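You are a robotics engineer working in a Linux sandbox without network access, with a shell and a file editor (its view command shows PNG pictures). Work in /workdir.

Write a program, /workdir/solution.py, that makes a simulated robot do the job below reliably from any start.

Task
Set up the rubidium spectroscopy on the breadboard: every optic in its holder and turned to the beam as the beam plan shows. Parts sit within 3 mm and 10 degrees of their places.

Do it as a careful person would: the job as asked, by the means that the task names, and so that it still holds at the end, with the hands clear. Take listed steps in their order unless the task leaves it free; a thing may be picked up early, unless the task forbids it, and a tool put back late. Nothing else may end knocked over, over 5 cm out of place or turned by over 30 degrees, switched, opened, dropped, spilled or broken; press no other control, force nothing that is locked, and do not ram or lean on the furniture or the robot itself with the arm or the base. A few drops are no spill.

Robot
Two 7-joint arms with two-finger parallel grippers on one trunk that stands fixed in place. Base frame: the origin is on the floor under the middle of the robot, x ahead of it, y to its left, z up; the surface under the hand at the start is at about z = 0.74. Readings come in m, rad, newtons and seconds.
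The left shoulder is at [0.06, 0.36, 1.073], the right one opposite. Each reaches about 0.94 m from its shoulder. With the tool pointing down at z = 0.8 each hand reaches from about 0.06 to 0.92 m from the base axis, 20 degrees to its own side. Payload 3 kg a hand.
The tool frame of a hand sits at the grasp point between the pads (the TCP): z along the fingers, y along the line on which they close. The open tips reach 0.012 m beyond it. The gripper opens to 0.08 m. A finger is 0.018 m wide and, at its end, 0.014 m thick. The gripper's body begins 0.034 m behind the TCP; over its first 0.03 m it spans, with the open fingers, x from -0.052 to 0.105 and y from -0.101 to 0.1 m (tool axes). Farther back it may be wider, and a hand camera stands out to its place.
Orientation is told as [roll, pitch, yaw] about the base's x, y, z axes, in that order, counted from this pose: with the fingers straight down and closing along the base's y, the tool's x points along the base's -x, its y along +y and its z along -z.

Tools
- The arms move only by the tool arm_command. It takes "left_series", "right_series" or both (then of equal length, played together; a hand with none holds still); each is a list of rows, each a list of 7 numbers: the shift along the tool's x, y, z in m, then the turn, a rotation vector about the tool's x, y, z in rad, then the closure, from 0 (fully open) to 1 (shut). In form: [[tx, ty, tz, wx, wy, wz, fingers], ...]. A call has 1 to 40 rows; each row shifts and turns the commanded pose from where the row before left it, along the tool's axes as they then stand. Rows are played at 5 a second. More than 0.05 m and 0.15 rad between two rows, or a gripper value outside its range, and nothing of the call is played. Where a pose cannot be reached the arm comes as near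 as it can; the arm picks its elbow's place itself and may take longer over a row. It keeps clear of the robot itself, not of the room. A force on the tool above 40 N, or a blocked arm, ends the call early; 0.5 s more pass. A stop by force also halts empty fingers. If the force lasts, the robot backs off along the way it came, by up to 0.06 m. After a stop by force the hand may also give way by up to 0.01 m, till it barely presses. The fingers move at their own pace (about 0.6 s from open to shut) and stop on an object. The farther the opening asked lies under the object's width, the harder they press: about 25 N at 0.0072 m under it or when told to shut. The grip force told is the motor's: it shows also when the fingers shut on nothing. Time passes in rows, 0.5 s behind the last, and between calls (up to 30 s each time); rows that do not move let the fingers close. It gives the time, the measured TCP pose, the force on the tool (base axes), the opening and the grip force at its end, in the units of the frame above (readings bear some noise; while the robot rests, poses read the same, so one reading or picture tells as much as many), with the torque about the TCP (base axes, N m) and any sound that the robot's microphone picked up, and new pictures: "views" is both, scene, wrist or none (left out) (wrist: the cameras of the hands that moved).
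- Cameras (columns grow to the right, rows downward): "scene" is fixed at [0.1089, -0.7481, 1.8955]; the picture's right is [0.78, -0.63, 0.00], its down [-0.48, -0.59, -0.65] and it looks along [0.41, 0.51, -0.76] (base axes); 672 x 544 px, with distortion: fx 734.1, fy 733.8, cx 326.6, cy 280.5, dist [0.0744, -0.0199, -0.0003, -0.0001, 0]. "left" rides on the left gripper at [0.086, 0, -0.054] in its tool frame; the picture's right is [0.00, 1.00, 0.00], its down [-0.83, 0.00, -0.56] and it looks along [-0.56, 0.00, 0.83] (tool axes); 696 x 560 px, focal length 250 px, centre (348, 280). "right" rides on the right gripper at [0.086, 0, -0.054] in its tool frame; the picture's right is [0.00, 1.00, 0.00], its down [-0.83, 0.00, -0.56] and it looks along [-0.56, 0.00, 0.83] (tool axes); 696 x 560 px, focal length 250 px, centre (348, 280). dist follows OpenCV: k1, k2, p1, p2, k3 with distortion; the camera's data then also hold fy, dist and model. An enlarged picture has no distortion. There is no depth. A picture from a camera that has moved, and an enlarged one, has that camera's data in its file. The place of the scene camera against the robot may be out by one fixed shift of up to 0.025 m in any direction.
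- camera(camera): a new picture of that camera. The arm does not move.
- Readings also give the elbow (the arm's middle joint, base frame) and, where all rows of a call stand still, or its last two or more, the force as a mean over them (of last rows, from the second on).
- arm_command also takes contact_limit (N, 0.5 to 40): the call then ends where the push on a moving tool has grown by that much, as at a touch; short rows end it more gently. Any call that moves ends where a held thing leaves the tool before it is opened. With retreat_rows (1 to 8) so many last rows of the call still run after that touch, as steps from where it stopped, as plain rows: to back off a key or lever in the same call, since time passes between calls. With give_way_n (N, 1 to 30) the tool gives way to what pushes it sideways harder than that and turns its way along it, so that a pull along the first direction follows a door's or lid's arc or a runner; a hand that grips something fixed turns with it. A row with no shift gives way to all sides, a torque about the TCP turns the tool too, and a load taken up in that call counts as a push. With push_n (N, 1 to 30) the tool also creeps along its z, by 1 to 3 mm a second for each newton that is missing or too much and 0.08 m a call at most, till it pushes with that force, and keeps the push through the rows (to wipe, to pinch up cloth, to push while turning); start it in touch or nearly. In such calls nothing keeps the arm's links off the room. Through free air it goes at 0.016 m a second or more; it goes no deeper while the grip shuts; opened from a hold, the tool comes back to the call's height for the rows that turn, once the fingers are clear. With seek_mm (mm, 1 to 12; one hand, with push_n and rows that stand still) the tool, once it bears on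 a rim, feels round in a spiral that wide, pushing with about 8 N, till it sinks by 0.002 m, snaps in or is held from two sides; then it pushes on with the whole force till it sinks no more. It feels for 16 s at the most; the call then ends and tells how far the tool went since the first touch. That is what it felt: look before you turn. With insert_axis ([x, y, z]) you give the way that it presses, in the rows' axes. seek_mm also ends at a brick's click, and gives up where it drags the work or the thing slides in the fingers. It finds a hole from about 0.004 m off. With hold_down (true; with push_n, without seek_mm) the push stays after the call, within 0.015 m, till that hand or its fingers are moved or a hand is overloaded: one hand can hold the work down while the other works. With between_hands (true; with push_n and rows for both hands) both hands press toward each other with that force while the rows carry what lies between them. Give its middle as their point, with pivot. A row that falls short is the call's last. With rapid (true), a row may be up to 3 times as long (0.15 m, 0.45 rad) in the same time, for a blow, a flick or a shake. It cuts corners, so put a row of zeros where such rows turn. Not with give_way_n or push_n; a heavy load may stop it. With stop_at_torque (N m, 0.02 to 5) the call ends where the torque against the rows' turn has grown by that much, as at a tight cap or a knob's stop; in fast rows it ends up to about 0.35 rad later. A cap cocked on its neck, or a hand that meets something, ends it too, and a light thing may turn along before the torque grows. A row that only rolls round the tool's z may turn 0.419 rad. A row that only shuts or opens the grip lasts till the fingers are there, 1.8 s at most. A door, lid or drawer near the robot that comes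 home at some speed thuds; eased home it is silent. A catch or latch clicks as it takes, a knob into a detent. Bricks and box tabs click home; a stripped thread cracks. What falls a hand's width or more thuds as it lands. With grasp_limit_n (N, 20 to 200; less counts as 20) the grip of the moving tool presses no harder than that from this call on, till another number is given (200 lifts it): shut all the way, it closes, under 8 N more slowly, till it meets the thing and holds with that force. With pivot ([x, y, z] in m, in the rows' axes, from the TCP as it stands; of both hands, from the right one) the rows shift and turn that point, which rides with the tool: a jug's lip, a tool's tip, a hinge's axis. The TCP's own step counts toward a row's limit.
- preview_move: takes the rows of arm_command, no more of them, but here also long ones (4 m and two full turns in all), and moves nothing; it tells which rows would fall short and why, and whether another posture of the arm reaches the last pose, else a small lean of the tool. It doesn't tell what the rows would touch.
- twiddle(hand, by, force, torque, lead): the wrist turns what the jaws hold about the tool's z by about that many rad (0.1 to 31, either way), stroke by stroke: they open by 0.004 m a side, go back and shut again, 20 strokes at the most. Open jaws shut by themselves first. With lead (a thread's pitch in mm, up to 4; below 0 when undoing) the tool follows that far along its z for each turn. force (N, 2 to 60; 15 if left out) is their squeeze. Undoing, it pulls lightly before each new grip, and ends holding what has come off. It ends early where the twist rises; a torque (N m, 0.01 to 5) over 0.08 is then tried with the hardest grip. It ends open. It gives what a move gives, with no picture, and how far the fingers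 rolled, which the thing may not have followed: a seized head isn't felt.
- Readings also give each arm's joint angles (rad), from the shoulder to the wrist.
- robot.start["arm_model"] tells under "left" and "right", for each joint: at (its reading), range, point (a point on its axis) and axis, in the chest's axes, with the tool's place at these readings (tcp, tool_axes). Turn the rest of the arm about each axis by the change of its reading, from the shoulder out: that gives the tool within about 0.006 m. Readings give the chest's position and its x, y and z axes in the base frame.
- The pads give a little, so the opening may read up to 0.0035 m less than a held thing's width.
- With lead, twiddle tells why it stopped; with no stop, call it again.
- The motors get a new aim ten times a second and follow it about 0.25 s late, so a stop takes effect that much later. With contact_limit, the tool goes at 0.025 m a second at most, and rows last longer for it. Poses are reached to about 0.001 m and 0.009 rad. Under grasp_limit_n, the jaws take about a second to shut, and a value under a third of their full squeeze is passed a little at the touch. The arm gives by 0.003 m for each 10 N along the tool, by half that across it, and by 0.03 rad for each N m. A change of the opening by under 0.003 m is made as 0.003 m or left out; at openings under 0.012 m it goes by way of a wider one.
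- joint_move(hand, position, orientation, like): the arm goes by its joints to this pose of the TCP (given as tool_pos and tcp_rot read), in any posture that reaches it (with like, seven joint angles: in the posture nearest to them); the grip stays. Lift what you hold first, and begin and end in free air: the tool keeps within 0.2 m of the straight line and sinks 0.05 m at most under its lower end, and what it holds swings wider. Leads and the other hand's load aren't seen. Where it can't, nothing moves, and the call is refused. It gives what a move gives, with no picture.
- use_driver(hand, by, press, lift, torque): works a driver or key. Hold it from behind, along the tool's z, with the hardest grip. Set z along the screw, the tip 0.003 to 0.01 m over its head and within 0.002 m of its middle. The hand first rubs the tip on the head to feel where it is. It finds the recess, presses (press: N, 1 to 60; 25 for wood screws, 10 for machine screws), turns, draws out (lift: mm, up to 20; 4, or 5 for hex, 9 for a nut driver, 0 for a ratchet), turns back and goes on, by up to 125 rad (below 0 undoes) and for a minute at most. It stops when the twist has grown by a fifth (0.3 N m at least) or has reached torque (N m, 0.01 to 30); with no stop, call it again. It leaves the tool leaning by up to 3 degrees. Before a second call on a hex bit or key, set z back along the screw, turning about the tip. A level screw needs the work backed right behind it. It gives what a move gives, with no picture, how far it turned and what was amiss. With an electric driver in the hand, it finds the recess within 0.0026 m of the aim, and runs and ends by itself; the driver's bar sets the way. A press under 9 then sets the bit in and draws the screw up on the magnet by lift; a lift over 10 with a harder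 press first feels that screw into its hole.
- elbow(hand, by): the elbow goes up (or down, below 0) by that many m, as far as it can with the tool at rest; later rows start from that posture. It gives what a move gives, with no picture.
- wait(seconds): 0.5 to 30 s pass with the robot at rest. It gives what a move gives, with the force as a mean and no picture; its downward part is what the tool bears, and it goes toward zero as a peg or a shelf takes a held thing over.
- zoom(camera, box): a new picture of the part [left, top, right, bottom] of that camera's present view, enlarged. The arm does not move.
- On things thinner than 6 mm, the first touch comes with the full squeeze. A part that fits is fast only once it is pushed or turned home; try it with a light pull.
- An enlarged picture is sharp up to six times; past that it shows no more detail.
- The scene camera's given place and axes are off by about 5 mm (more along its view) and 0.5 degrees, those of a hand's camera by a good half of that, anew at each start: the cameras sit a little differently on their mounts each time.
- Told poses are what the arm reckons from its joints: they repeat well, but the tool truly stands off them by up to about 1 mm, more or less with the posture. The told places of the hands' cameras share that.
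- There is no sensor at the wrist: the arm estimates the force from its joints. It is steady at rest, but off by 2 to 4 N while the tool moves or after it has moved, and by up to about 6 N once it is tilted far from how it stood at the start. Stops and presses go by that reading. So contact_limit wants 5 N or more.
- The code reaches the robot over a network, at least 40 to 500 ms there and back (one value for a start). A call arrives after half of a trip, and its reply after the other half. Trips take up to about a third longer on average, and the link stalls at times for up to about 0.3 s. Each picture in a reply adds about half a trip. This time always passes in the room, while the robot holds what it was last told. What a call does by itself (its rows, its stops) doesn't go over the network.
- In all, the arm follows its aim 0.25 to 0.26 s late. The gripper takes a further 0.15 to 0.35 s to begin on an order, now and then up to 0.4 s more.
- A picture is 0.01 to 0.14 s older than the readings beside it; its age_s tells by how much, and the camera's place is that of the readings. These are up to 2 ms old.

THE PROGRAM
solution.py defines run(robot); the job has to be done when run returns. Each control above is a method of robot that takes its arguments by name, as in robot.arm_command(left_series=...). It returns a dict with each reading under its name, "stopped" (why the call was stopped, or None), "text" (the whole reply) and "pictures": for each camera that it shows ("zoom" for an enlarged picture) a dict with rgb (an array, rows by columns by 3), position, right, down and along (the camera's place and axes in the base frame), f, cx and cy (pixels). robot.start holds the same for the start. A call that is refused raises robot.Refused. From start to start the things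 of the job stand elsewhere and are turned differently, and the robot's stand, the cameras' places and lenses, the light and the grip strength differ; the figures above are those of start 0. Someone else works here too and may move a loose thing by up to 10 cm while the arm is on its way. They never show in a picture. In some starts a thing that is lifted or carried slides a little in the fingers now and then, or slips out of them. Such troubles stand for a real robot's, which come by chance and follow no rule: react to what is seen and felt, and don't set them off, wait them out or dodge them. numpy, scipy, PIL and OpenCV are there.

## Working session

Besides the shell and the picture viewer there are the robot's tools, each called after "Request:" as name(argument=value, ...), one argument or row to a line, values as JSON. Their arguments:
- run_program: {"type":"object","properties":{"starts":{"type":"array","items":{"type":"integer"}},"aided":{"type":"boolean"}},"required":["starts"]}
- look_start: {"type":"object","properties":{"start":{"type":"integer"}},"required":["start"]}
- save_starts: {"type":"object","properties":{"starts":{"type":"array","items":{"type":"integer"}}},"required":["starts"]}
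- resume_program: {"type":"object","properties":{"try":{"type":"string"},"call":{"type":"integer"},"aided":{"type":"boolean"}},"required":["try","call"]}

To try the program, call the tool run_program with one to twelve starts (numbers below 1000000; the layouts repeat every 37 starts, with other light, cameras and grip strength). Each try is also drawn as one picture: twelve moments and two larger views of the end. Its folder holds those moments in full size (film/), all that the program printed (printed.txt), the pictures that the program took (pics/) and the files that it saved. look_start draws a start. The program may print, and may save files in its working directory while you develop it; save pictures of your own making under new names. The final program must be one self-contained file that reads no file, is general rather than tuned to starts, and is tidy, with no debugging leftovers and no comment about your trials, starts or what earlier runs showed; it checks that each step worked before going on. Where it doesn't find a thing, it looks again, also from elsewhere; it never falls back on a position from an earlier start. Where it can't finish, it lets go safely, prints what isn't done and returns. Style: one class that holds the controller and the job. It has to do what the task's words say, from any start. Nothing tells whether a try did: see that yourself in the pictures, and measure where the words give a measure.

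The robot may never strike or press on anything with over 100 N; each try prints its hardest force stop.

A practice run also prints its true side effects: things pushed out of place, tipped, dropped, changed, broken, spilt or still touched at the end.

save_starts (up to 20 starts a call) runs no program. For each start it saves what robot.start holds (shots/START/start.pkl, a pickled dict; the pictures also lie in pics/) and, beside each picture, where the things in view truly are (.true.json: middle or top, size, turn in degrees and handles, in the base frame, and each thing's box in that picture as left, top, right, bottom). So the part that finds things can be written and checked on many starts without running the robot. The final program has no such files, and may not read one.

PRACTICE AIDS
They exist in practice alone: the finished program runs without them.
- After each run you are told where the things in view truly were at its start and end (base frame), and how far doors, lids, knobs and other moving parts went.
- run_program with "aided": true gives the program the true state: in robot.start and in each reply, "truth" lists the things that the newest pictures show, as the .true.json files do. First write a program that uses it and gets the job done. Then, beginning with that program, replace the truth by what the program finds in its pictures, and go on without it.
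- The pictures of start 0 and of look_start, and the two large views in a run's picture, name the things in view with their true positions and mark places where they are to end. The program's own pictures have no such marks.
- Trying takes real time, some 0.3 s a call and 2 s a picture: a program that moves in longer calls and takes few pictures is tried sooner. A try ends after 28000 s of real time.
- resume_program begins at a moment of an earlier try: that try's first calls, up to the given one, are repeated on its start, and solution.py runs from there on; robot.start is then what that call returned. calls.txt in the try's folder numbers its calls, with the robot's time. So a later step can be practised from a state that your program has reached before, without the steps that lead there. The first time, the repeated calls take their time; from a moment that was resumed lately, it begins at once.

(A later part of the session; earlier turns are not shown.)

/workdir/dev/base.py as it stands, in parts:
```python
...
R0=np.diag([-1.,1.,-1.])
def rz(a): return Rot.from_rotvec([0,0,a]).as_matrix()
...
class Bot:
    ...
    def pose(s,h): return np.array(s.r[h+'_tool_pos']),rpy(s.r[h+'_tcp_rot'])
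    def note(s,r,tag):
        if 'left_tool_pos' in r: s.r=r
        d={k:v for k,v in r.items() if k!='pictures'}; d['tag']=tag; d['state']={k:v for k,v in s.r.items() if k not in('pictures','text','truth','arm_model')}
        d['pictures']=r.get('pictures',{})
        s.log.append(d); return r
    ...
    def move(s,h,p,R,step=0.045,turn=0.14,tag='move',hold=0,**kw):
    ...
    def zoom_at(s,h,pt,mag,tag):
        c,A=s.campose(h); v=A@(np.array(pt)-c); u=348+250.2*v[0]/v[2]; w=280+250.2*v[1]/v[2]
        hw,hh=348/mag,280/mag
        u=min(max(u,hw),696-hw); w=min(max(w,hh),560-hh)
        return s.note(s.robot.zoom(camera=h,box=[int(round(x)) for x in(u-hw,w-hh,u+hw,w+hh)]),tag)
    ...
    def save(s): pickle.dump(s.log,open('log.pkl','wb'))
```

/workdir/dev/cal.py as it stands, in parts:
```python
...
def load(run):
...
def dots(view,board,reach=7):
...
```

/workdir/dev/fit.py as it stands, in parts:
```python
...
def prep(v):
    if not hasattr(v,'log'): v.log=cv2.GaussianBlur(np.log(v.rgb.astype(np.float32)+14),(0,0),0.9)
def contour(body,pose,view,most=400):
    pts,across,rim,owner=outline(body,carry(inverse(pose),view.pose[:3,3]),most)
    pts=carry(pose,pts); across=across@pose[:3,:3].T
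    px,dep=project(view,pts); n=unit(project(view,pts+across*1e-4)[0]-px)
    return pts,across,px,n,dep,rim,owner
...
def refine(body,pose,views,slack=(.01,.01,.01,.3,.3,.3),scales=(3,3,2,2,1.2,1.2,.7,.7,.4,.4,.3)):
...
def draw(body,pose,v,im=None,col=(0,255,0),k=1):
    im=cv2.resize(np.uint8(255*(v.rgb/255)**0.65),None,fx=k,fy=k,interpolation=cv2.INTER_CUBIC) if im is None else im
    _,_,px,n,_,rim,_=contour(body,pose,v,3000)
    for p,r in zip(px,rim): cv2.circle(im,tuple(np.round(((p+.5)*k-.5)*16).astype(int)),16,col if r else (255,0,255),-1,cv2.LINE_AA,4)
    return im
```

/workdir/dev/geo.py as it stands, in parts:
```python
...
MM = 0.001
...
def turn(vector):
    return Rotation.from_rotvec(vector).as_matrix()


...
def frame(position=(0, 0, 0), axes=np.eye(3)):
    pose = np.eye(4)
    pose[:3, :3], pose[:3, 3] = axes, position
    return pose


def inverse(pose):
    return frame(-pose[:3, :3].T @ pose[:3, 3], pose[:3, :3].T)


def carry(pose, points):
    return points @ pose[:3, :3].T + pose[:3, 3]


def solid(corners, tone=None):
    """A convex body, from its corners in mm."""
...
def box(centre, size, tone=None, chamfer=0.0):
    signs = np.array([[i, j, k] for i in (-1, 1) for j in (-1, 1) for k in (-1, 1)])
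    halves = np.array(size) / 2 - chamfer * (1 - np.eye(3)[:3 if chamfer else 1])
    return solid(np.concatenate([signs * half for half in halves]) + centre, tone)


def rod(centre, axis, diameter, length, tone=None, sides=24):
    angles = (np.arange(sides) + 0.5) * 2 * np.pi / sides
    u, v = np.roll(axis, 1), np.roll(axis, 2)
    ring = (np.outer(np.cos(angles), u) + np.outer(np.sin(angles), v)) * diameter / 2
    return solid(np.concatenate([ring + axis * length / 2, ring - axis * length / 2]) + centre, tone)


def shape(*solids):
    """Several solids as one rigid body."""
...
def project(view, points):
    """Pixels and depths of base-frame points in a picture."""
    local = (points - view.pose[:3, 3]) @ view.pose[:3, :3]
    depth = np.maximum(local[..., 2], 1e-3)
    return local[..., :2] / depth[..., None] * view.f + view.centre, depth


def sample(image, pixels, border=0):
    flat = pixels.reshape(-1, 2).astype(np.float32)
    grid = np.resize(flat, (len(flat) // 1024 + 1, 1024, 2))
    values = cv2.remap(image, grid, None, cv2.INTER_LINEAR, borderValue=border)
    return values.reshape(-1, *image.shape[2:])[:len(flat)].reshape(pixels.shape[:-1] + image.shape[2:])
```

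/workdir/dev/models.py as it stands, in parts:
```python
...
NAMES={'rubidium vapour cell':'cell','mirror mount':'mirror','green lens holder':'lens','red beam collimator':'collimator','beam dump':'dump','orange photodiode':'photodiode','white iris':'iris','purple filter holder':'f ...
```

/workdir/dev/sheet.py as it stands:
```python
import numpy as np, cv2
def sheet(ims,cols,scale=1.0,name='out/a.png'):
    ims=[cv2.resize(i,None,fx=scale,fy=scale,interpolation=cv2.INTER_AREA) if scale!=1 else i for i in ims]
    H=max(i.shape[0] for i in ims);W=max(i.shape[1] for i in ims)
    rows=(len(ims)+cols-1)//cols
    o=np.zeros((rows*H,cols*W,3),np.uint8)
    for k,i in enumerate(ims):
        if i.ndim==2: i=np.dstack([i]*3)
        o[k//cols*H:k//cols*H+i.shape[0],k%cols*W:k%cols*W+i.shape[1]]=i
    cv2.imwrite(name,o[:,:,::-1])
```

View /workdir/out/a.png

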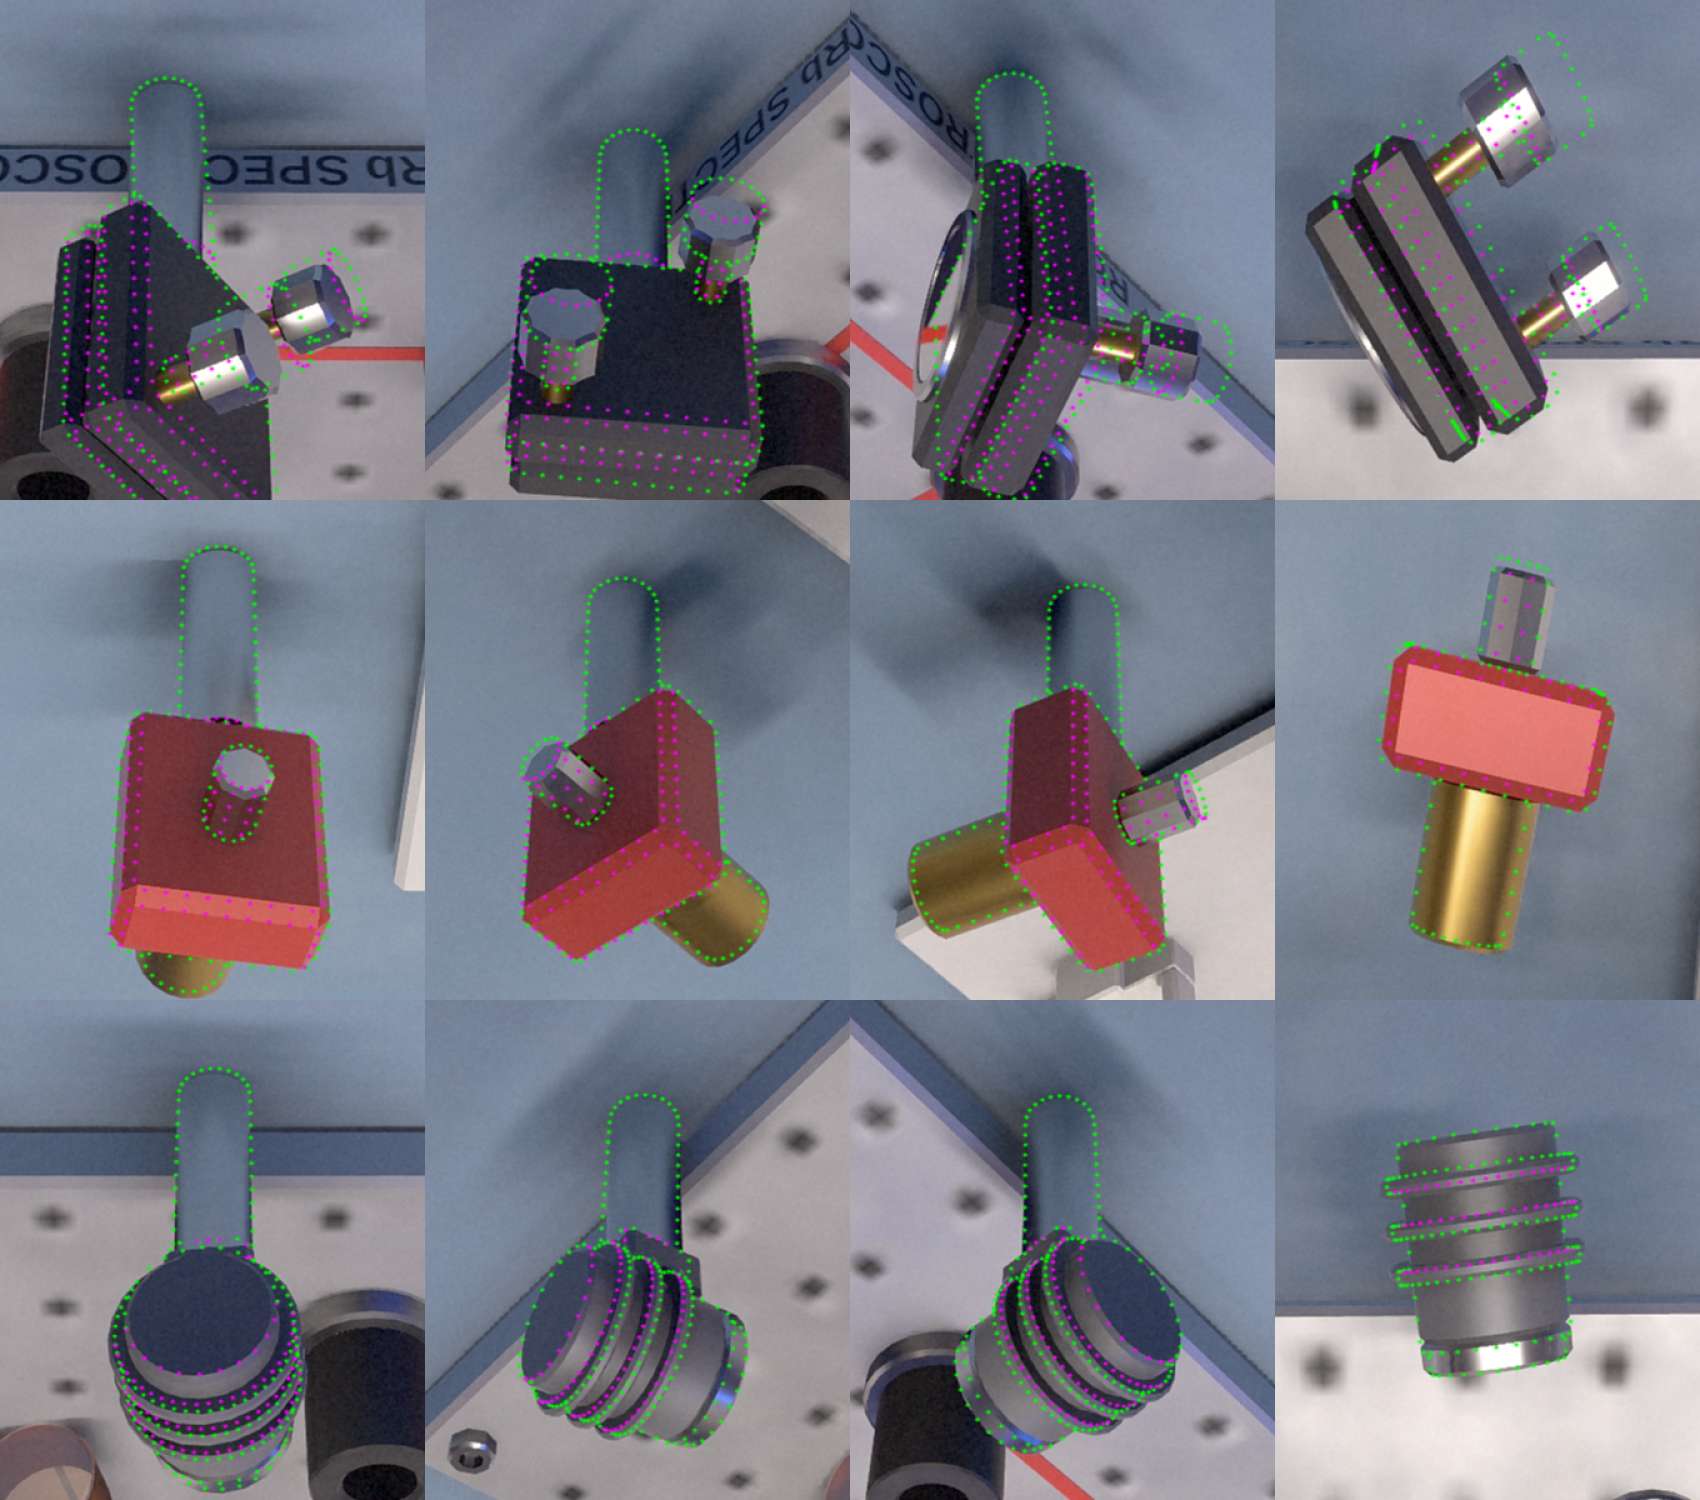

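```bash
cd /workdir; cat > dev/m6.py <<'EOF'
import sys; sys.path.insert(0,'dev')
from cal import *
from models import NAMES
from fit import *
from sheet import sheet
V,B=pickle.load(open('out/cal1.pkl','rb'))
def ry_(y0,y1,d,z=57,x=0,t=None,s=24): return rod((x,(y0+y1)/2,z),Y,d,abs(y1-y0),t,s)
def rz_(z0,z1,d,x=0,y=0,s=24): return rod((x,y,(z0+z1)/2),Z,d,z1-z0,None,s)
def by_(y0,y1,w,z0,z1,c): return box((0,(y0+y1)/2,(z0+z1)/2),(w,y1-y0,z1-z0),None,c)
post=lambda p: rz_(0,38,p['pd'])
M={
'mirror':(dict(pd=12.5,a0=-3,a1=5,w=38,c=1.5,b0=-10.5,b1=-4.5,w2=36,c2=1.2,k0=14,k1=22,kd=12,kx=12,kz=12,sd=5,md=26,m0=-11.5),
 lambda p:shape(by_(p['a0'],p['a1'],p['w'],57-p['w']/2,57+p['w']/2,p['c']),by_(p['b0'],p['b1'],p['w2'],57-p['w2']/2,57+p['w2']/2,p['c2']),
  *[ry_(p['k0'],p['k1'],p['kd'],57+s*p['kz'],-s*p['kx'],s=10) for s in(1,-1)],*[ry_(p['a1'],p['k0'],p['sd'],57+s*p['kz'],-s*p['kx'],s=8) for s in(1,-1)],ry_(p['m0'],p['b0']+.5,p['md']),post(p)),6,[18,55,10]),
'collimator':(dict(pd=12.5,a0=-7,a1=7,w=30,z0=38,z1=72,c=1.5,b0=-28,bd=15,bz=57,r1=18,rd=8),
 lambda p:shape(by_(p['a0'],p['a1'],p['w'],p['z0'],p['z1'],p['c']),ry_(p['b0'],p['a0'],p['bd'],p['bz']),ry_(p['a1'],p['r1'],p['rd'],p['bz'],s=8),post(p)),-5,[22]),
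'dump':(dict(pd=12.5,a0=-9,a1=16,d=22,z=57,n0=-12,nd=21,f=1,fp=5.3,fd=26,ft=1.6,bw=12),
 lambda p:shape(ry_(p['a0'],p['a1'],p['d'],p['z']),ry_(p['n0'],p['a0'],p['nd'],p['z']),*[ry_(p['f']+k*p['fp']-p['ft']/2,p['f']+k*p['fp']+p['ft']/2,p['fd'],p['z']) for k in range(3)],box((0,0,43),(p['bw'],p['bw'],10)),post(p)),2,[33]),
'photodiode':(dict(pd=12.5,a0=-12,a1=12,w=32,z0=38,z1=78,c=2,n0=-21,nd=20,nz=57,td=9,ty=0,tz=90),
 lambda p:shape(by_(p['a0'],p['a1'],p['w'],p['z0'],p['z1'],p['c']),ry_(p['n0'],p['a0'],p['nd'],p['nz']),rz_(p['z1'],p['tz'],p['td'],0,p['ty']),post(p)),-4,[47]),
'iris':(dict(pd=12.5,d=38,t=11,z=57,pz=83,pn=3.5,id=24),lambda p:shape(ry_(-p['t']/2,p['t']/2,p['d'],p['z'],s=32),rz_(75,p['pz'],p['pn'],s=8),ry_(-p['t']/2-.3,p['t']/2+.3,p['id'],p['z']),post(p)),0,[51]),
'lens':(dict(pd=12.5,d=38,t=12,z=57,id=24),lambda p:shape(ry_(-p['t']/2,p['t']/2,p['d'],p['z'],s=32),ry_(-p['t']/2-.3,p['t']/2+.3,p['id'],p['z']),post(p)),0,[14]),
'wave':(dict(pd=12.5,d=38,t=12,z=57,id=24),lambda p:shape(ry_(-p['t']/2,p['t']/2,p['d'],p['z'],s=32),ry_(-p['t']/2-.3,p['t']/2+.3,p['id'],p['z']),post(p)),0,[26,43]),
'filter':(dict(pd=12.5,w=36,t=9,z0=38,z1=74,c=1.5,g=25),lambda p:shape(by_(-p['t']/2,p['t']/2,p['w'],p['z0'],p['z1'],p['c']),by_(-p['t']/2-.2,p['t']/2+.2,p['g'],56-p['g']/2,56+p['g']/2,0),post(p)),0,[59]),
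'cube':(dict(pd=12.5,w=34,z0=38,z1=45,c=1.5,g=21,gz=67,l=9,t=1),lambda p:shape(by_(-p['w']/2,p['w']/2,p['w'],p['z0'],p['z1'],p['c']),box((0,0,(p['z1']+p['gz'])/2),(p['g'],p['g'],p['gz']-p['z1']),'glass'),
   solid([[s*p['l']+t*p['t'],s*p['l']-t*p['t'],z] for s in(-1,1) for t in(-1,1) for z in(p['gz']-.2,p['gz']+.4)]),post(p)),0,[63]),
'cell':(dict(l=35,i=21,d=25,g=24),lambda p:shape(*[rod((s*(p['l']+p['i'])/2,0,0),X,p['d'],p['l']-p['i']) for s in(1,-1)],rod((0,0,0),X,p['g'],2*p['i'],'glass')),0,[6]),
}
def score(body,obs):
    s=n=0
    for P,v in obs:
        prep(v); pts,ac,px,nn,dep,rim,_=contour(body,P,v,1500)
        g=np.linalg.norm(sample(v.log,px+nn*1.2)-sample(v.log,px-nn*1.2),axis=1); s+=(g/(g+0.25)-0.2).sum(); n+=len(g)
    return s/n
def tune(p,mk,obs,refit=True):
    for rnd in range(4):
        body=mk(p)
        if refit: obs=[(refine(body,P,[v],(.001,.001,.0003,.002,.002,.005),(1,.7,.5,.4,.3)),v) for P,v in obs]
        for k in p:
            best=[]
            for d in ((-1.5,-1,-.5,0,.5,1,1.5) if rnd<2 else (-.3,-.15,0,.15,.3)):
                try: best.append((score(mk({**p,k:p[k]+d}),obs),d))
                except Exception: pass
            p[k]+=max(best)[1]
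    return p,obs
if __name__=='__main__':
  for name in sys.argv[1].split(','):
    p,mk,cy,firsts=M[name]; obs=[]; body=mk(p); info=[]
    for first in firsts:
        tag=V[first].tag; vs=[v for v in V if v.tag==tag]
        R=turn(Z*np.radians(tag[2])); P=frame(np.array(tag[1])-R@(body.centre*[0,0,1]+Y*cy*MM),R)
        Q=refine(body,P,vs,(.002,.002,.0005,.002,.002,.01),(1.5,1.2,1,.7,.5,.4)); obs+=[(Q,v) for v in vs]
    p,obs=tune(p,mk,obs)
    print(name,{k:round(v,1) for k,v in p.items()},flush=True)
EOF
(python3 dev/m6.py mirror,iris,lens,cell > out/t1.txt 2>&1 & python3 dev/m6.py collimator,dump,photodiode,wave,filter,cube > out/t2.txt 2>&1; wait); cat out/t1.txt out/t2.txt
```

```text
mirror {'pd': 10.0, 'a0': -3.1, 'a1': 6.8, 'w': 37.6, 'c': 1.9, 'b0': -11.0, 'b1': -4.3, 'w2': 35.6, 'c2': 1.3, 'k0': 14.7, 'k1': 22.1, 'kd': 12.5, 'kx': 12, 'kz': 12, 'sd': 5.2, 'md': 29.1, 'm0': -12.0}
iris {'pd': 12.7, 'd': 38.2, 't': 11.7, 'z': 57.5, 'pz': 84.5, 'pn': 3.5, 'id': 23}
lens {'pd': 12.5, 'd': 37, 't': 12.2, 'z': 57, 'id': 24.7}
cell {'l': 34, 'i': 20, 'd': 25.1, 'g': 25}
collimator {'pd': 12.5, 'a0': -7.2, 'a1': 6.7, 'w': 29.6, 'z0': 38.1, 'z1': 72, 'c': 1.8, 'b0': -27.6, 'bd': 15.8, 'bz': 57, 'r1': 17.7, 'rd': 7.2}
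dump {'pd': 12.3, 'a0': -7.5, 'a1': 16.0, 'd': 21.6, 'z': 57.9, 'n0': -11.7, 'nd': 21.9, 'f': 1, 'fp': 5.0, 'fd': 26.8, 'ft': 2.1, 'bw': 11.0}
photodiode {'pd': 14.2, 'a0': -11.7, 'a1': 12.2, 'w': 31.8, 'z0': 37.9, 'z1': 78.7, 'c': 2.9, 'n0': -20.4, 'nd': 22.6, 'nz': 56.9, 'td': 9.4, 'ty': 2.1, 'tz': 89.0}
wave {'pd': 12.7, 'd': 36.6, 't': 12, 'z': 56.7, 'id': 24.7}
filter {'pd': 12.0, 'w': 36.0, 't': 10.6, 'z0': 37.2, 'z1': 73.4, 'c': 1.8, 'g': 23.6}
cube {'pd': 12.7, 'w': 33.6, 'z0': 37.6, 'z1': 46.1, 'c': 1.8, 'g': 19.7, 'gz': 66.3, 'l': 9.7, 't': 1}
```

```bash
cd /workdir; cat > dev/models.py <<'EOF'
from geo import *
POST = rod((0, 0, 19), Z, 12.6, 38, 'steel')


def ring(tone, diameter, *more):
    return shape(rod((0, 0, 57), Y, diameter, 12, tone, 32), rod((0, 0, 57), Y, 24, 12.6, 'inset'), POST, *more)


SHAPES = {
    'collimator': shape(box((0, 0, 55), (30, 14, 34), 'red', 1.8), rod((0, -17.4, 57), Y, 16, 20.8, 'brass'),
                        rod((0, 12.4, 57), Y, 7.5, 10.8, 'steel', 8), POST),
    'iris': ring('silver', 38, rod((0, 0, 80), Z, 3.5, 8, 'steel', 8)),
    'mirror': shape(box((0, 2, 57), (38, 10, 38), 'black', 1.8), box((0, -7.7, 57), (36, 6.6, 36), 'black', 1.3),
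                    rod((0, -11.4, 57), Y, 29, 1, 'steel'),
                    *[rod((-s, 18.4, 57 + s), Y, 12.5, 7.4, 'steel', 10) for s in (-12, 12)],
                    *[rod((-s, 11, 57 + s), Y, 5, 8, 'brass', 8) for s in (-12, 12)], POST),
    'dump': shape(rod((0, 4, 57.3), Y, 22, 24, 'grey'), rod((0, -10, 57.3), Y, 21.6, 3.6, 'steel'),
                  *[rod((0, y, 57.3), Y, 27, 2, 'grey') for y in (1, 6, 11)], box((0, 0, 43), (12, 12, 10), 'grey'), POST),
    'blue waveplate': ring('blue', 37.4), 'yellow waveplate': ring('yellow', 37.4), 'lens': ring('green', 37.6),
    'cube': shape(box((0, 0, 42), (34, 34, 8), 'teal', 1.8), box((0, 0, 56.3), (20, 20, 20.6), 'glass'),
                  solid([[s + t, s - t, z] for s in (-9.6, 9.6) for t in (-1, 1) for z in (66.2, 66.8)], 'black'), POST),
    'cell': shape(*[rod((x, 0, 0), X, 25, 14.4, 'copper') for x in (-27.2, 27.2)], rod((0, 0, 0), X, 24.6, 40, 'glass')),
    'filter': shape(box((0, 0, 56), (36, 10, 36), 'purple', 1.8), box((0, 0, 56), (24, 10.6, 24), 'inset'), POST),
    'photodiode': shape(box((0, 0, 58.3), (32, 24, 40.6), 'orange', 2.8), rod((0, -16.3, 57), Y, 22, 8.6, 'steel'),
                        rod((0, 2, 84), Z, 9.4, 11, 'steel', 12), POST),
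}
NAMES={'rubidium vapour cell':'cell','mirror mount':'mirror','green lens holder':'lens','red beam collimator':'collimator','beam dump':'dump','orange photodiode':'photodiode','white iris':'iris','purple filter holder':'filter','splitter cube':'cube','blue waveplate':'blue waveplate','yellow waveplate':'yellow waveplate'}
EOF
cat > dev/m7.py <<'EOF'
import sys; sys.path.insert(0,'dev')
from m6 import *
# anchor each zoomed view on the dots
A=[]
for v in V:
    if v.f<300: continue
    d=dots(v,B,4)
    if len(d)<8: continue
    def res(x):
        w=Record(**vars(v)); w.pose=v.pose@tw(x); px,dep=project(w,carry(B,d[:,:3]))
        return np.r_[((px-d[:,3:])*dep[:,None]/v.f/MM).ravel()/0.2,x[:3]/0.001,x[3:]/0.002]
    v.pose=v.pose@tw(least_squares(res,np.zeros(6),loss='soft_l1',x_scale=1e-3).x); A.append(v)
def inview(P,v): 
    px,_=project(v,P[:3,3]+Z*0.015); return (px>50).all() and (px<[646,510]).all()
H=[(95,185),(95,115),(95,0),(55,65),(0,185),(0,125),(0,65),(0,-80),(0,-130),(0,-185),(-78,65),(-78,-20),(-78,-105)]
p=dict(d=25,h=30,fd=31,fh=4,ch=15,bo=13)
mk=lambda p:shape(rz_(0,p['h'],p['d']),rz_(0,p['fh'],p['fd']),rz_(p['h']-1,p['h']+.05,p['ch']))
for rnd in range(2):
    obs=[]
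    for h in H:
        P=B@frame([h[0]*MM,h[1]*MM,0]); vs=[v for v in A if inview(P,v)]
        Q=refine(mk(p),P,vs,(.003,.003,.00001,.0001,.0001,.0001),(1.5,1,1,.7,.5,.4,.3))
        if rnd: print(h,len(vs),(carry(inverse(B),Q[:3,3])*1e3).round(2))
        obs+=[(Q,v) for v in vs if v.f>1000][:4]
    if rnd==0: p,_=tune(p,mk,obs,False); print(p)
hold=mk(p)
def cr(p): return shape(*[box((p['x'],p['y']+s*p['sy'],p['h']/2),(p['w'],p['t'],p['h']),None,0) for s in(1,-1)],
   *[box((p['x']+u*p['px'],p['y']+s*p['sy'],(p['h']+p['ph'])/2),(p['pt'],p['t'],p['ph']-p['h']),None,0) for s in(1,-1) for u in(1,-1)],
   *[box((p['x'],p['y']+s*p['ey'],p['eh']/2),(p['ew'],p['et'],p['eh']),None,0) for s in(1,-1)])
q=dict(x=0,y=-5,sy=26,h=47,w=36,t=8,px=15.5,pt=4.5,ph=62,ey=37,eh=54,ew=18,et=3)
vs=V[-5:]
q,_=tune(q,cr,[(B,v) for v in vs],False); q,_=tune(q,cr,[(B,v) for v in vs],False); print(q)
ims=[]
for v in vs[:4]:
    im=draw(cr(q),B,v)
    for h in H: im=draw(hold,B@frame([h[0]*MM,h[1]*MM,0]),v,im)
    ims.append(im)
sheet(ims,2,1)
EOF
python3 dev/m7.py
```

```text
{'d': 24.95, 'h': 29.7, 'fd': 30.65, 'fh': 5.0, 'ch': 15, 'bo': 16.6}
(95, 185) 5 [ 95.14 185.21  -0.  ]
(95, 115) 6 [ 95.15 115.07  -0.  ]
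(95, 0) 7 [95.16  0.16  0.  ]
(55, 65) 8 [55.11 65.1   0.  ]
(0, 185) 9 [ 1.6000e-01  1.8507e+02 -0.0000e+00]
(0, 125) 10 [9.0000e-02 1.2509e+02 0.0000e+00]
(0, 65) 11 [ 0.07 65.13  0.  ]
(0, -80) 6 [  0.13 -79.93   0.  ]
(0, -130) 7 [   0.14 -130.01    0.  ]
(0, -185) 9 [ 1.1000e-01 -1.8484e+02  0.0000e+00]
(-78, 65) 10 [-77.92  65.05   0.  ]
(-78, -20) 11 [-77.95 -19.86   0.  ]
(-78, -105) 7 [ -77.83 -104.94    0.  ]
{'x': 0.5, 'y': -6.65, 'sy': 26, 'h': 50.15, 'w': 34.85, 't': 8.5, 'px': 15.0, 'pt': 4.85, 'ph': 62.35, 'ey': 36.15, 'eh': 54.599999999999994, 'ew': 17.35, 'et': 2.85}
```

View /workdir/out/a.png

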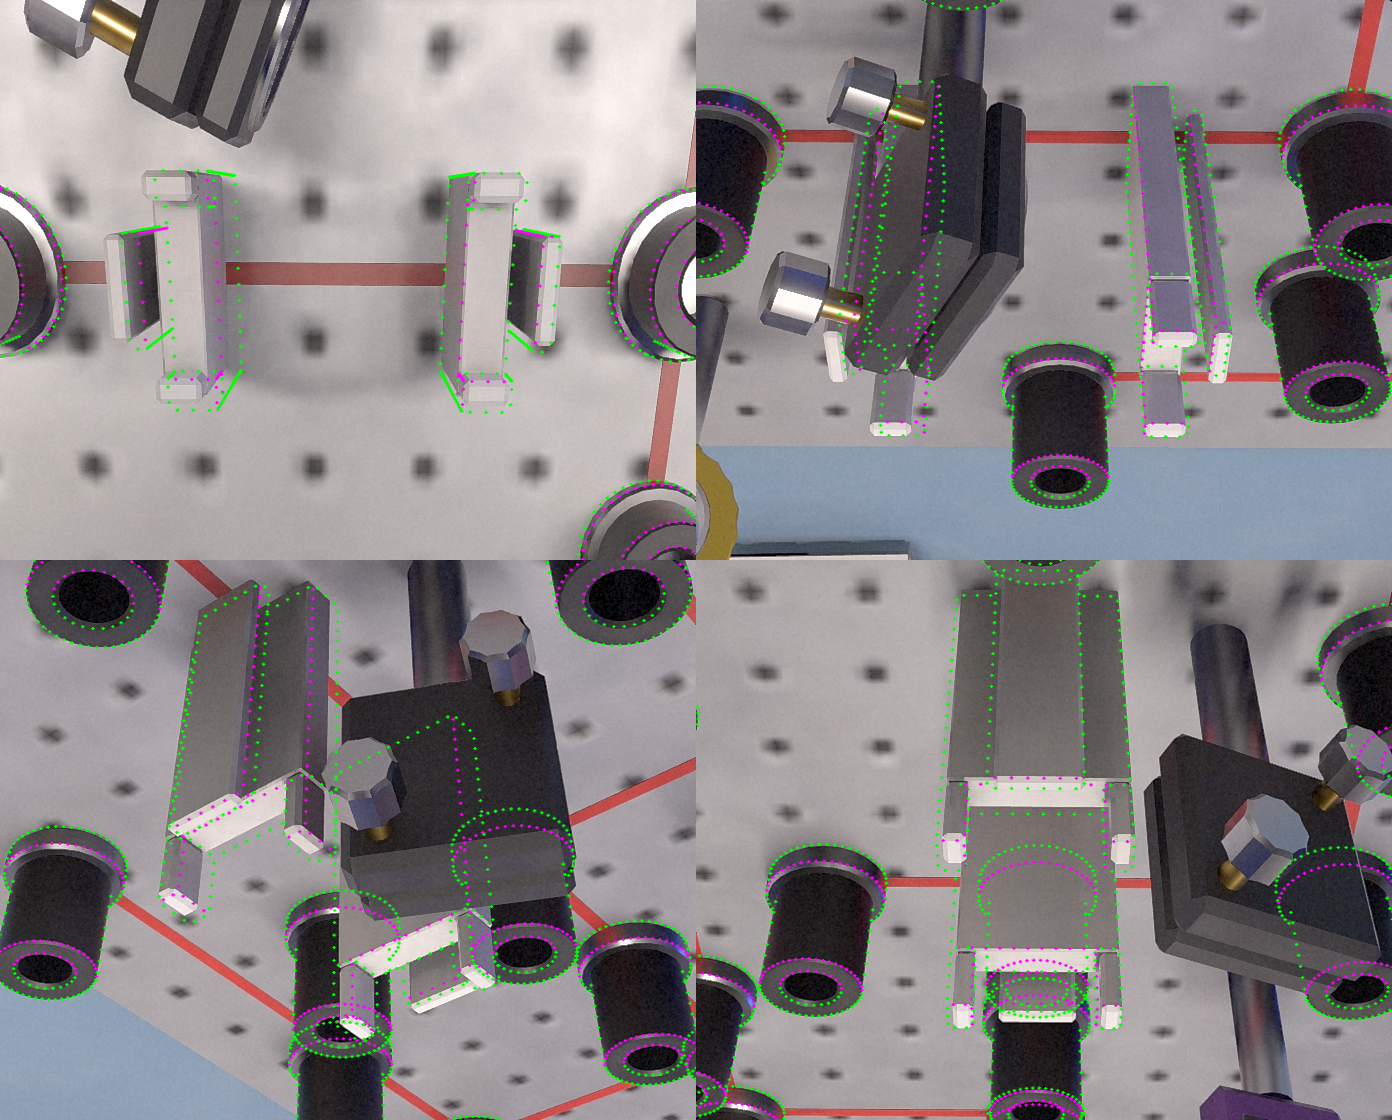

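```bash
cd /workdir; python3 - <<'EOF'
import re
s=open('dev/m7.py').read()
i=s.index("for rnd in range(2):"); j=s.index("hold=mk(p)")
s=s[:i]+s[j:]
s=s.replace("q=dict(x=0,y=-5,sy=26,h=47,w=36,t=8,px=15.5,pt=4.5,ph=62,ey=37,eh=54,ew=18,et=3)","q=dict(x=0,y=-8,sy=27,h=49.5,w=34,t=8,px=15,pt=4,ph=62,ey=37.5,eh=55,ew=16,et=3)")
s=s[:s.index("ims=[]")]+'''
ims=[draw(cr(q),B,v) for v in (vs[0],vs[3])]
for first in (37,67):
    tag=V[first].tag; P=frame([*tag[1][:2],0.74],turn(Z*np.radians(tag[2]+90)))
    g=np.stack([*np.meshgrid(np.arange(165,-165,-.6),np.arange(100,-100,-.6),indexing='ij'),np.full((550,334),31.)],-1)*MM
    pair=[]
    for v in (V[first+3],V[first+1]):
        im=sample(v.rgb,project(v,carry(P,g))[0]).copy()
        for a in range(-160,161,20): im[int((165-a)/.6),::3]=(0,255,0); cv2.putText(im,str(a),(0,int((165-a)/.6)),0,.35,(255,0,0))
        for a in range(-80,81,20): im[::3,int((100-a)/.6)]=(0,255,0); cv2.putText(im,str(a),(int((100-a)/.6),10),0,.35,(255,0,0))
        pair.append(im)
    ims.append(np.hstack(pair))
sheet(ims,2,1)
'''
open('dev/m8.py','w').write(s)
EOF
python3 dev/m8.py
```

```text
{'x': -0.15, 'y': -8, 'sy': 27, 'h': 50.5, 'w': 33.35, 't': 8, 'px': 15, 'pt': 3.85, 'ph': 62.5, 'ey': 37.5, 'eh': 56.5, 'ew': 15.85, 'et': 3}
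```

View /workdir/out/a.png

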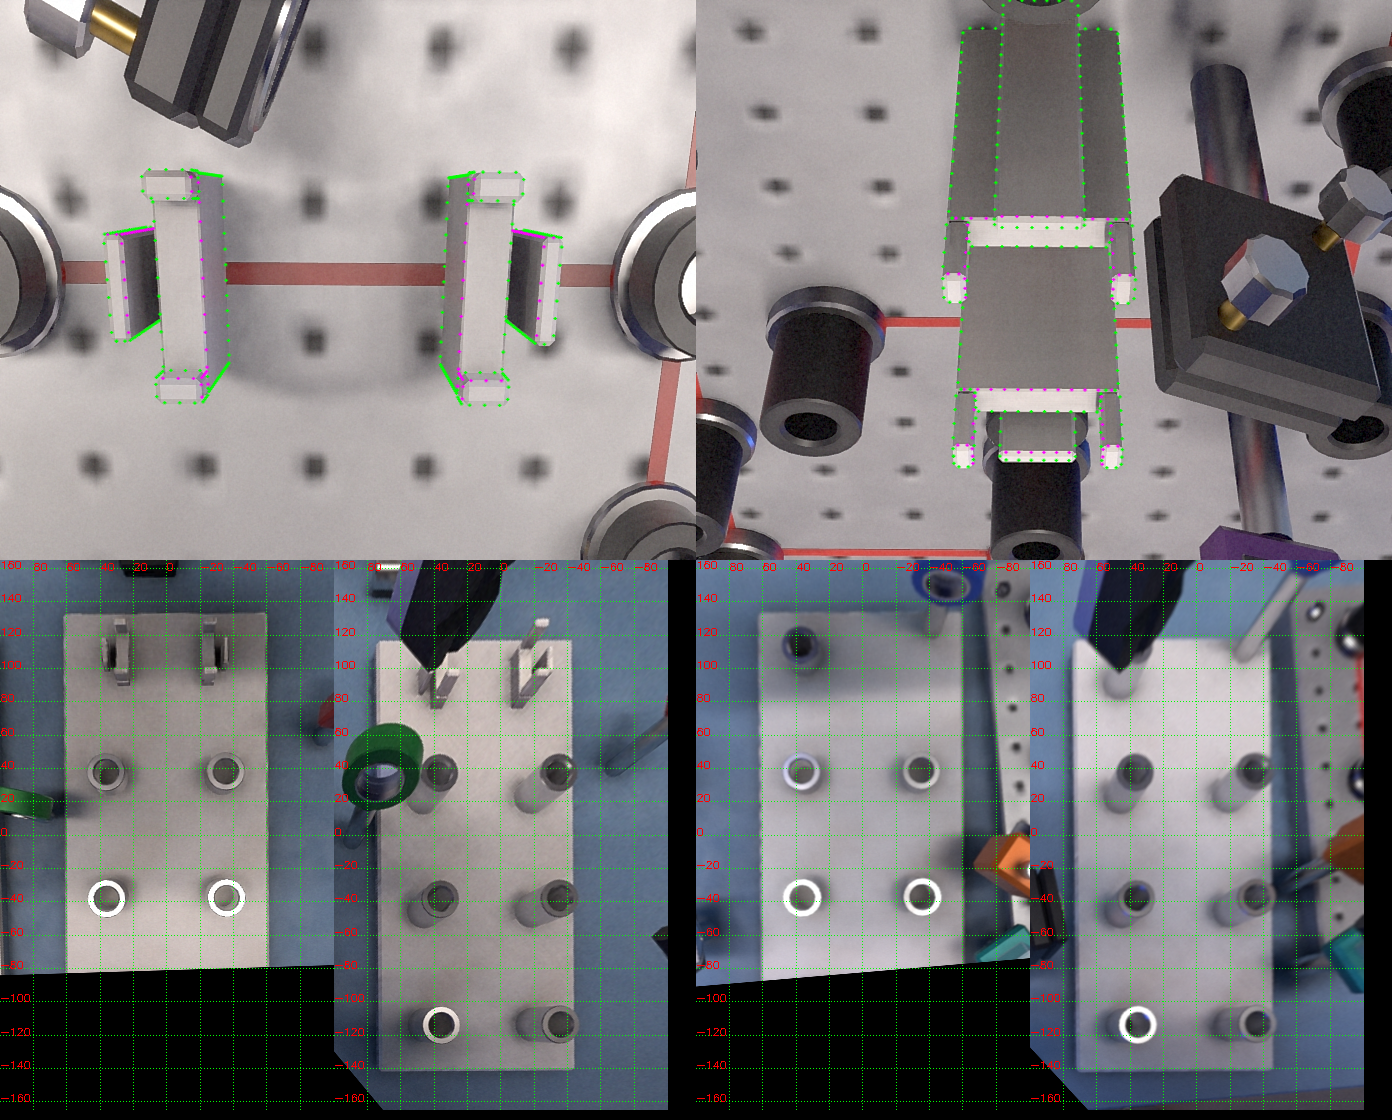

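```bash
cd /workdir
cat dev/base.py > solution.py; cat >> solution.py <<'EOF'
def run(robot):
    b=Bot(robot); h='right'
    def st(r): return [r[h+'_tool_pos'],r[h+'_tcp_rot'],r[h+'_contact_force'],r[h+'_finger_gap'],r['clock'],r['stopped']]
    try:
        b.move('left',[0.45,0.55,1.1],R0)
        for k,hold in enumerate((0,1,2,3)):
            b.move(h,[0.62,-0.04-0.15*(k%2),0.98],R0,hold=hold)
            b.zoom_at(h,[0.62,-0.1,0.753],2.5,('settle',hold)); r=b.note(robot.wait(seconds=1),'w'); print(st(r)); b.zoom_at(h,[0.62,-0.1,0.753],2.5,('settled',hold))
        for k in range(12):
            r=b.note(robot.arm_command(right_series=[[0.0003*(1 if k<6 else -1),0,0,0,0,0,0]],views='none'),'s'); print(st(r)[:2])
        b.cmd[h]=b.pose(h)
        R=rz(np.radians(-21))@R0
        b.grip[h]=1-0.052/0.08
        b.move(h,[0.701,-0.132,0.90],R); b.zoom_at(h,[0.701,-0.132,0.79],3,'pre')
        b.move(h,[0.701,-0.132,0.813],R,step=0.02)
        b.grip[h]=1; r=b.note(robot.arm_command(right_series=[[0,0,0,0,0,0,1]],views='none'),'g'); print(st(r),r[h+'_grip_force'])
        b.move(h,[0.701,-0.132,0.90],R,hold=2); b.zoom_at(h,[0.701,-0.132,0.868],2.5,'held')
        R=rz(np.radians(0))@R0; H=np.array([0.7303,-0.0392,0.753+0.03+0.06])
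        b.move(h,H+[0,0,0.057],R)
        for off in ((0,0),(0,1),(0,2),(0,3),(0,-1),(0,-2),(0,-3),(1,0),(2,0),(3,0),(-1,0),(-2,0),(-3,0)):
            P=H+np.array([*off,0])*1e-3
            b.cmd[h]=b.pose(h); b.move(h,P+[0,0,0.008],R,hold=2,tag='hov'); b.zoom_at(h,P-[0,0,0.035],2.5,('hover',off))
            r=b.move(h,P-[0,0,0.026],R,step=0.004,contact_limit=8,tag=str(off)); print('   ',st(r),[l for l in r['text'].split('\n') if not l.startswith(('left_','right_','chest','clock'))])
            b.cmd[h]=b.pose(h); b.move(h,b.pose(h)[0]*[1,1,0]+[0,0,H[2]+0.01],R,step=0.01,tag='up')
        b.cmd[h]=b.pose(h); b.move(h,H+[0,0,0.008],R,hold=2); b.move(h,H-[0,0,0.026],R,step=0.004,contact_limit=8)
        b.grip[h]=0.35; r=b.note(robot.arm_command(right_series=[[0,0,0,0,0,0,0.35]],views='none'),'g'); print(st(r))
        b.cmd[h]=b.pose(h); b.move(h,H+[0,0,0.06],R,hold=2); b.zoom_at(h,H-[0,0,0.04],3,'after')
    finally:
        b.save()
EOF
```

```text
(no output)
```

Request:
run_program(
  starts=[0],
)

```text
start 0: the program ran to its end; ended at 113 s after 93 calls; force stops 0; side effects: none; picture: runs/006_start0/film.png
truly, at the start (base frame, m): rubidium vapour cell middle [0.618, -0.202, 0.765], turned -168.0 degrees; blue waveplate middle [0.727, 0.22, 0.789], turned -108.0 degrees; mirror mount middle [0.592, -0.071, 0.791], turned 155.0 degrees; orange photodiode middle [0.577, 0.192, 0.785], turned 51.0 degrees; white iris middle [0.653, 0.404, 0.778], turned -11.0 degrees; mirror mount middle [0.546, 0.39, 0.778], turned 7.0 degrees; purple filter holder middle [0.576, 0.063, 0.79], turned -21.0 degrees; splitter cube middle [0.517, 0.195, 0.773], turned 30.0 degrees; green lens holder middle [0.646, -0.292, 0.778], turned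 -101.0 degrees; mirror mount middle [0.498, -0.033, 0.778], turned 33.0 degrees; red beam collimator middle [0.696, -0.479, 0.776], turned 78.0 degrees; yellow waveplate middle [0.701, -0.132, 0.791], turned -111.0 degrees; mirror mount middle [0.82, -0.348, 0.757], turned -2.0 degrees; beam dump middle [0.503, -0.174, 0.774], turned 97.0 degrees; post stand middle [0.599, 0.276, 0.755], turned -95.0 degrees; post stand middle [0.628, -0.372, 0.755], turned -92.0 degrees
truly, at the end (base frame, m): rubidium vapour cell middle [0.618, -0.202, 0.765], turned -168.0 degrees; blue waveplate middle [0.727, 0.22, 0.789], turned -108.0 degrees; mirror mount middle [0.592, -0.071, 0.791], turned 155.0 degrees; orange photodiode middle [0.577, 0.192, 0.785], turned 51.0 degrees; white iris middle [0.653, 0.404, 0.778], turned -11.0 degrees; mirror mount middle [0.546, 0.39, 0.778], turned 7.0 degrees; purple filter holder middle [0.576, 0.063, 0.79], turned -21.0 degrees; splitter cube middle [0.517, 0.195, 0.773], turned 30.0 degrees; green lens holder middle [0.646, -0.292, 0.778], turned -101.0 degrees; mirror mount middle [0.498, -0.033, 0.778], turned 33.0 degrees; red beam collimator middle [0.696, -0.479, 0.776], turned 78.0 degrees; yellow waveplate middle [0.73, -0.04, 0.797], turned -90.0 degrees; mirror mount middle [0.82, -0.348, 0.757], turned -2.0 degrees; beam dump middle [0.503, -0.174, 0.774], turned 97.0 degrees; spectroscopy leaflet middle [0.949, -0.294, 0.873], turned -87.0 degrees; beam plan middle [0.999, 0.194, 0.873], turned -81.0 degrees
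1.92, -4.538]"]
up right [ 0.7328 -0.0393  0.853 ] err mm [-0.3  0.1 -2.2] rad 0.005 F [-0.2, -0.1, 0.5] gap 0.0369 t 89.7
hov right [ 0.7293 -0.0392  0.851 ] err mm [0.5 0.  1. ] rad 0.0064 F [1.2, 1.1, -0.1] gap 0.0369 t 90.9
STOP stopped in row 9 (right hand): the force on the tool changed by as much as was asked; the commanded pose now lies on the row's line, as far along as the tool got
(-1, 0) right [ 0.7293 -0.0392  0.817 ] err mm [ 1.1 -0.1  1.7] rad 0.0088 F [0.3, -0.7, 1.2] gap 0.0369 t 93.9
    [[0.7304, -0.0393, 0.8187], [-0.002, -0.007, 0.005], [0.3, -0.7, 1.2], 0.0369, 93.9, "stopped in row 9 (right hand): the force on the tool changed by as much as was asked; the commanded pose now lies on the row's line, as far along as the tool got"] ["right joints allow a turn about the tool's z of: [1.92, -4.538]", "stopped in row 9 (right hand): the force on the tool changed by as much as was asked; the commanded pose now lies on the row's line, as far along as the tool got"]
up right [ 0.7304 -0.0393  0.853 ] err mm [-0.6  0.2 -0.2] rad 0.0097 F [-0.3, -0.1, -2.0] gap 0.0369 t 95.3
hov right [ 0.7283 -0.0392  0.851 ] err mm [-0.1  0.2  0.2] rad 0.0084 F [0.8, -0.8, -0.9] gap 0.0369 t 96.6
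(-2, 0) right [ 0.7283 -0.0392  0.817 ] err mm [ 1.1 -0.3  1.8] rad 0.0079 F [1.1, -2.4, 3.5] gap 0.0369 t 99.2
    [[0.7294, -0.0395, 0.8188], [0.002, -0.007, 0.003], [1.1, -2.4, 3.5], 0.0369, 99.2, None] ["right joints allow a turn about the tool's z of: [1.92, -4.538]"]
up right [ 0.7294 -0.0395  0.853 ] err mm [-1.4  0.2 -2.1] rad 0.007 F [0.1, -0.9, -0.6] gap 0.0369 t 100.6
hov right [ 0.7273 -0.0392  0.851 ] err mm [0.5 0.3 0.5] rad 0.0054 F [1.0, -1.0, 0.4] gap 0.0369 t 101.9
(-3, 0) right [ 0.7273 -0.0392  0.817 ] err mm [1.9 0.  3.7] rad 0.0073 F [1.6, -1.5, 6.3] gap 0.0369 t 104.5
    [[0.7292, -0.0392, 0.8207], [-0.007, -0.002, 0.0], [1.6, -1.5, 6.3], 0.0369, 104.5, None] ["right joints allow a turn about the tool's z of: [1.92, -4.538]"]
up right [ 0.7292 -0.0392  0.853 ] err mm [-1.5  0.  -3.2] rad 0.0076 F [-0.4, -0.5, -1.3] gap 0.0369 t 106.0
move right [ 0.7303 -0.0392  0.851 ] err mm [-0.2 -0.4 -0.3] rad 0.003 F [-0.4, -0.5, -0.5] gap 0.0369 t 107.2
move right [ 0.7303 -0.0392  0.817 ] err mm [ 0.1 -0.4  1.9] rad 0.0036 F [-0.2, -1.0, 5.4] gap 0.0369 t 109.6
[[0.7303, -0.0396, 0.8189], [0.0, 0.003, 0.0], [1.0, -0.2, 1.7], 0.0519, 111.1, None]
move right [ 0.7303 -0.0392  0.903 ] err mm [-0.4  0.5 -2.5] rad 0.003 F [-0.6, 0.3, -0.5] gap 0.0519 t 112.5
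```

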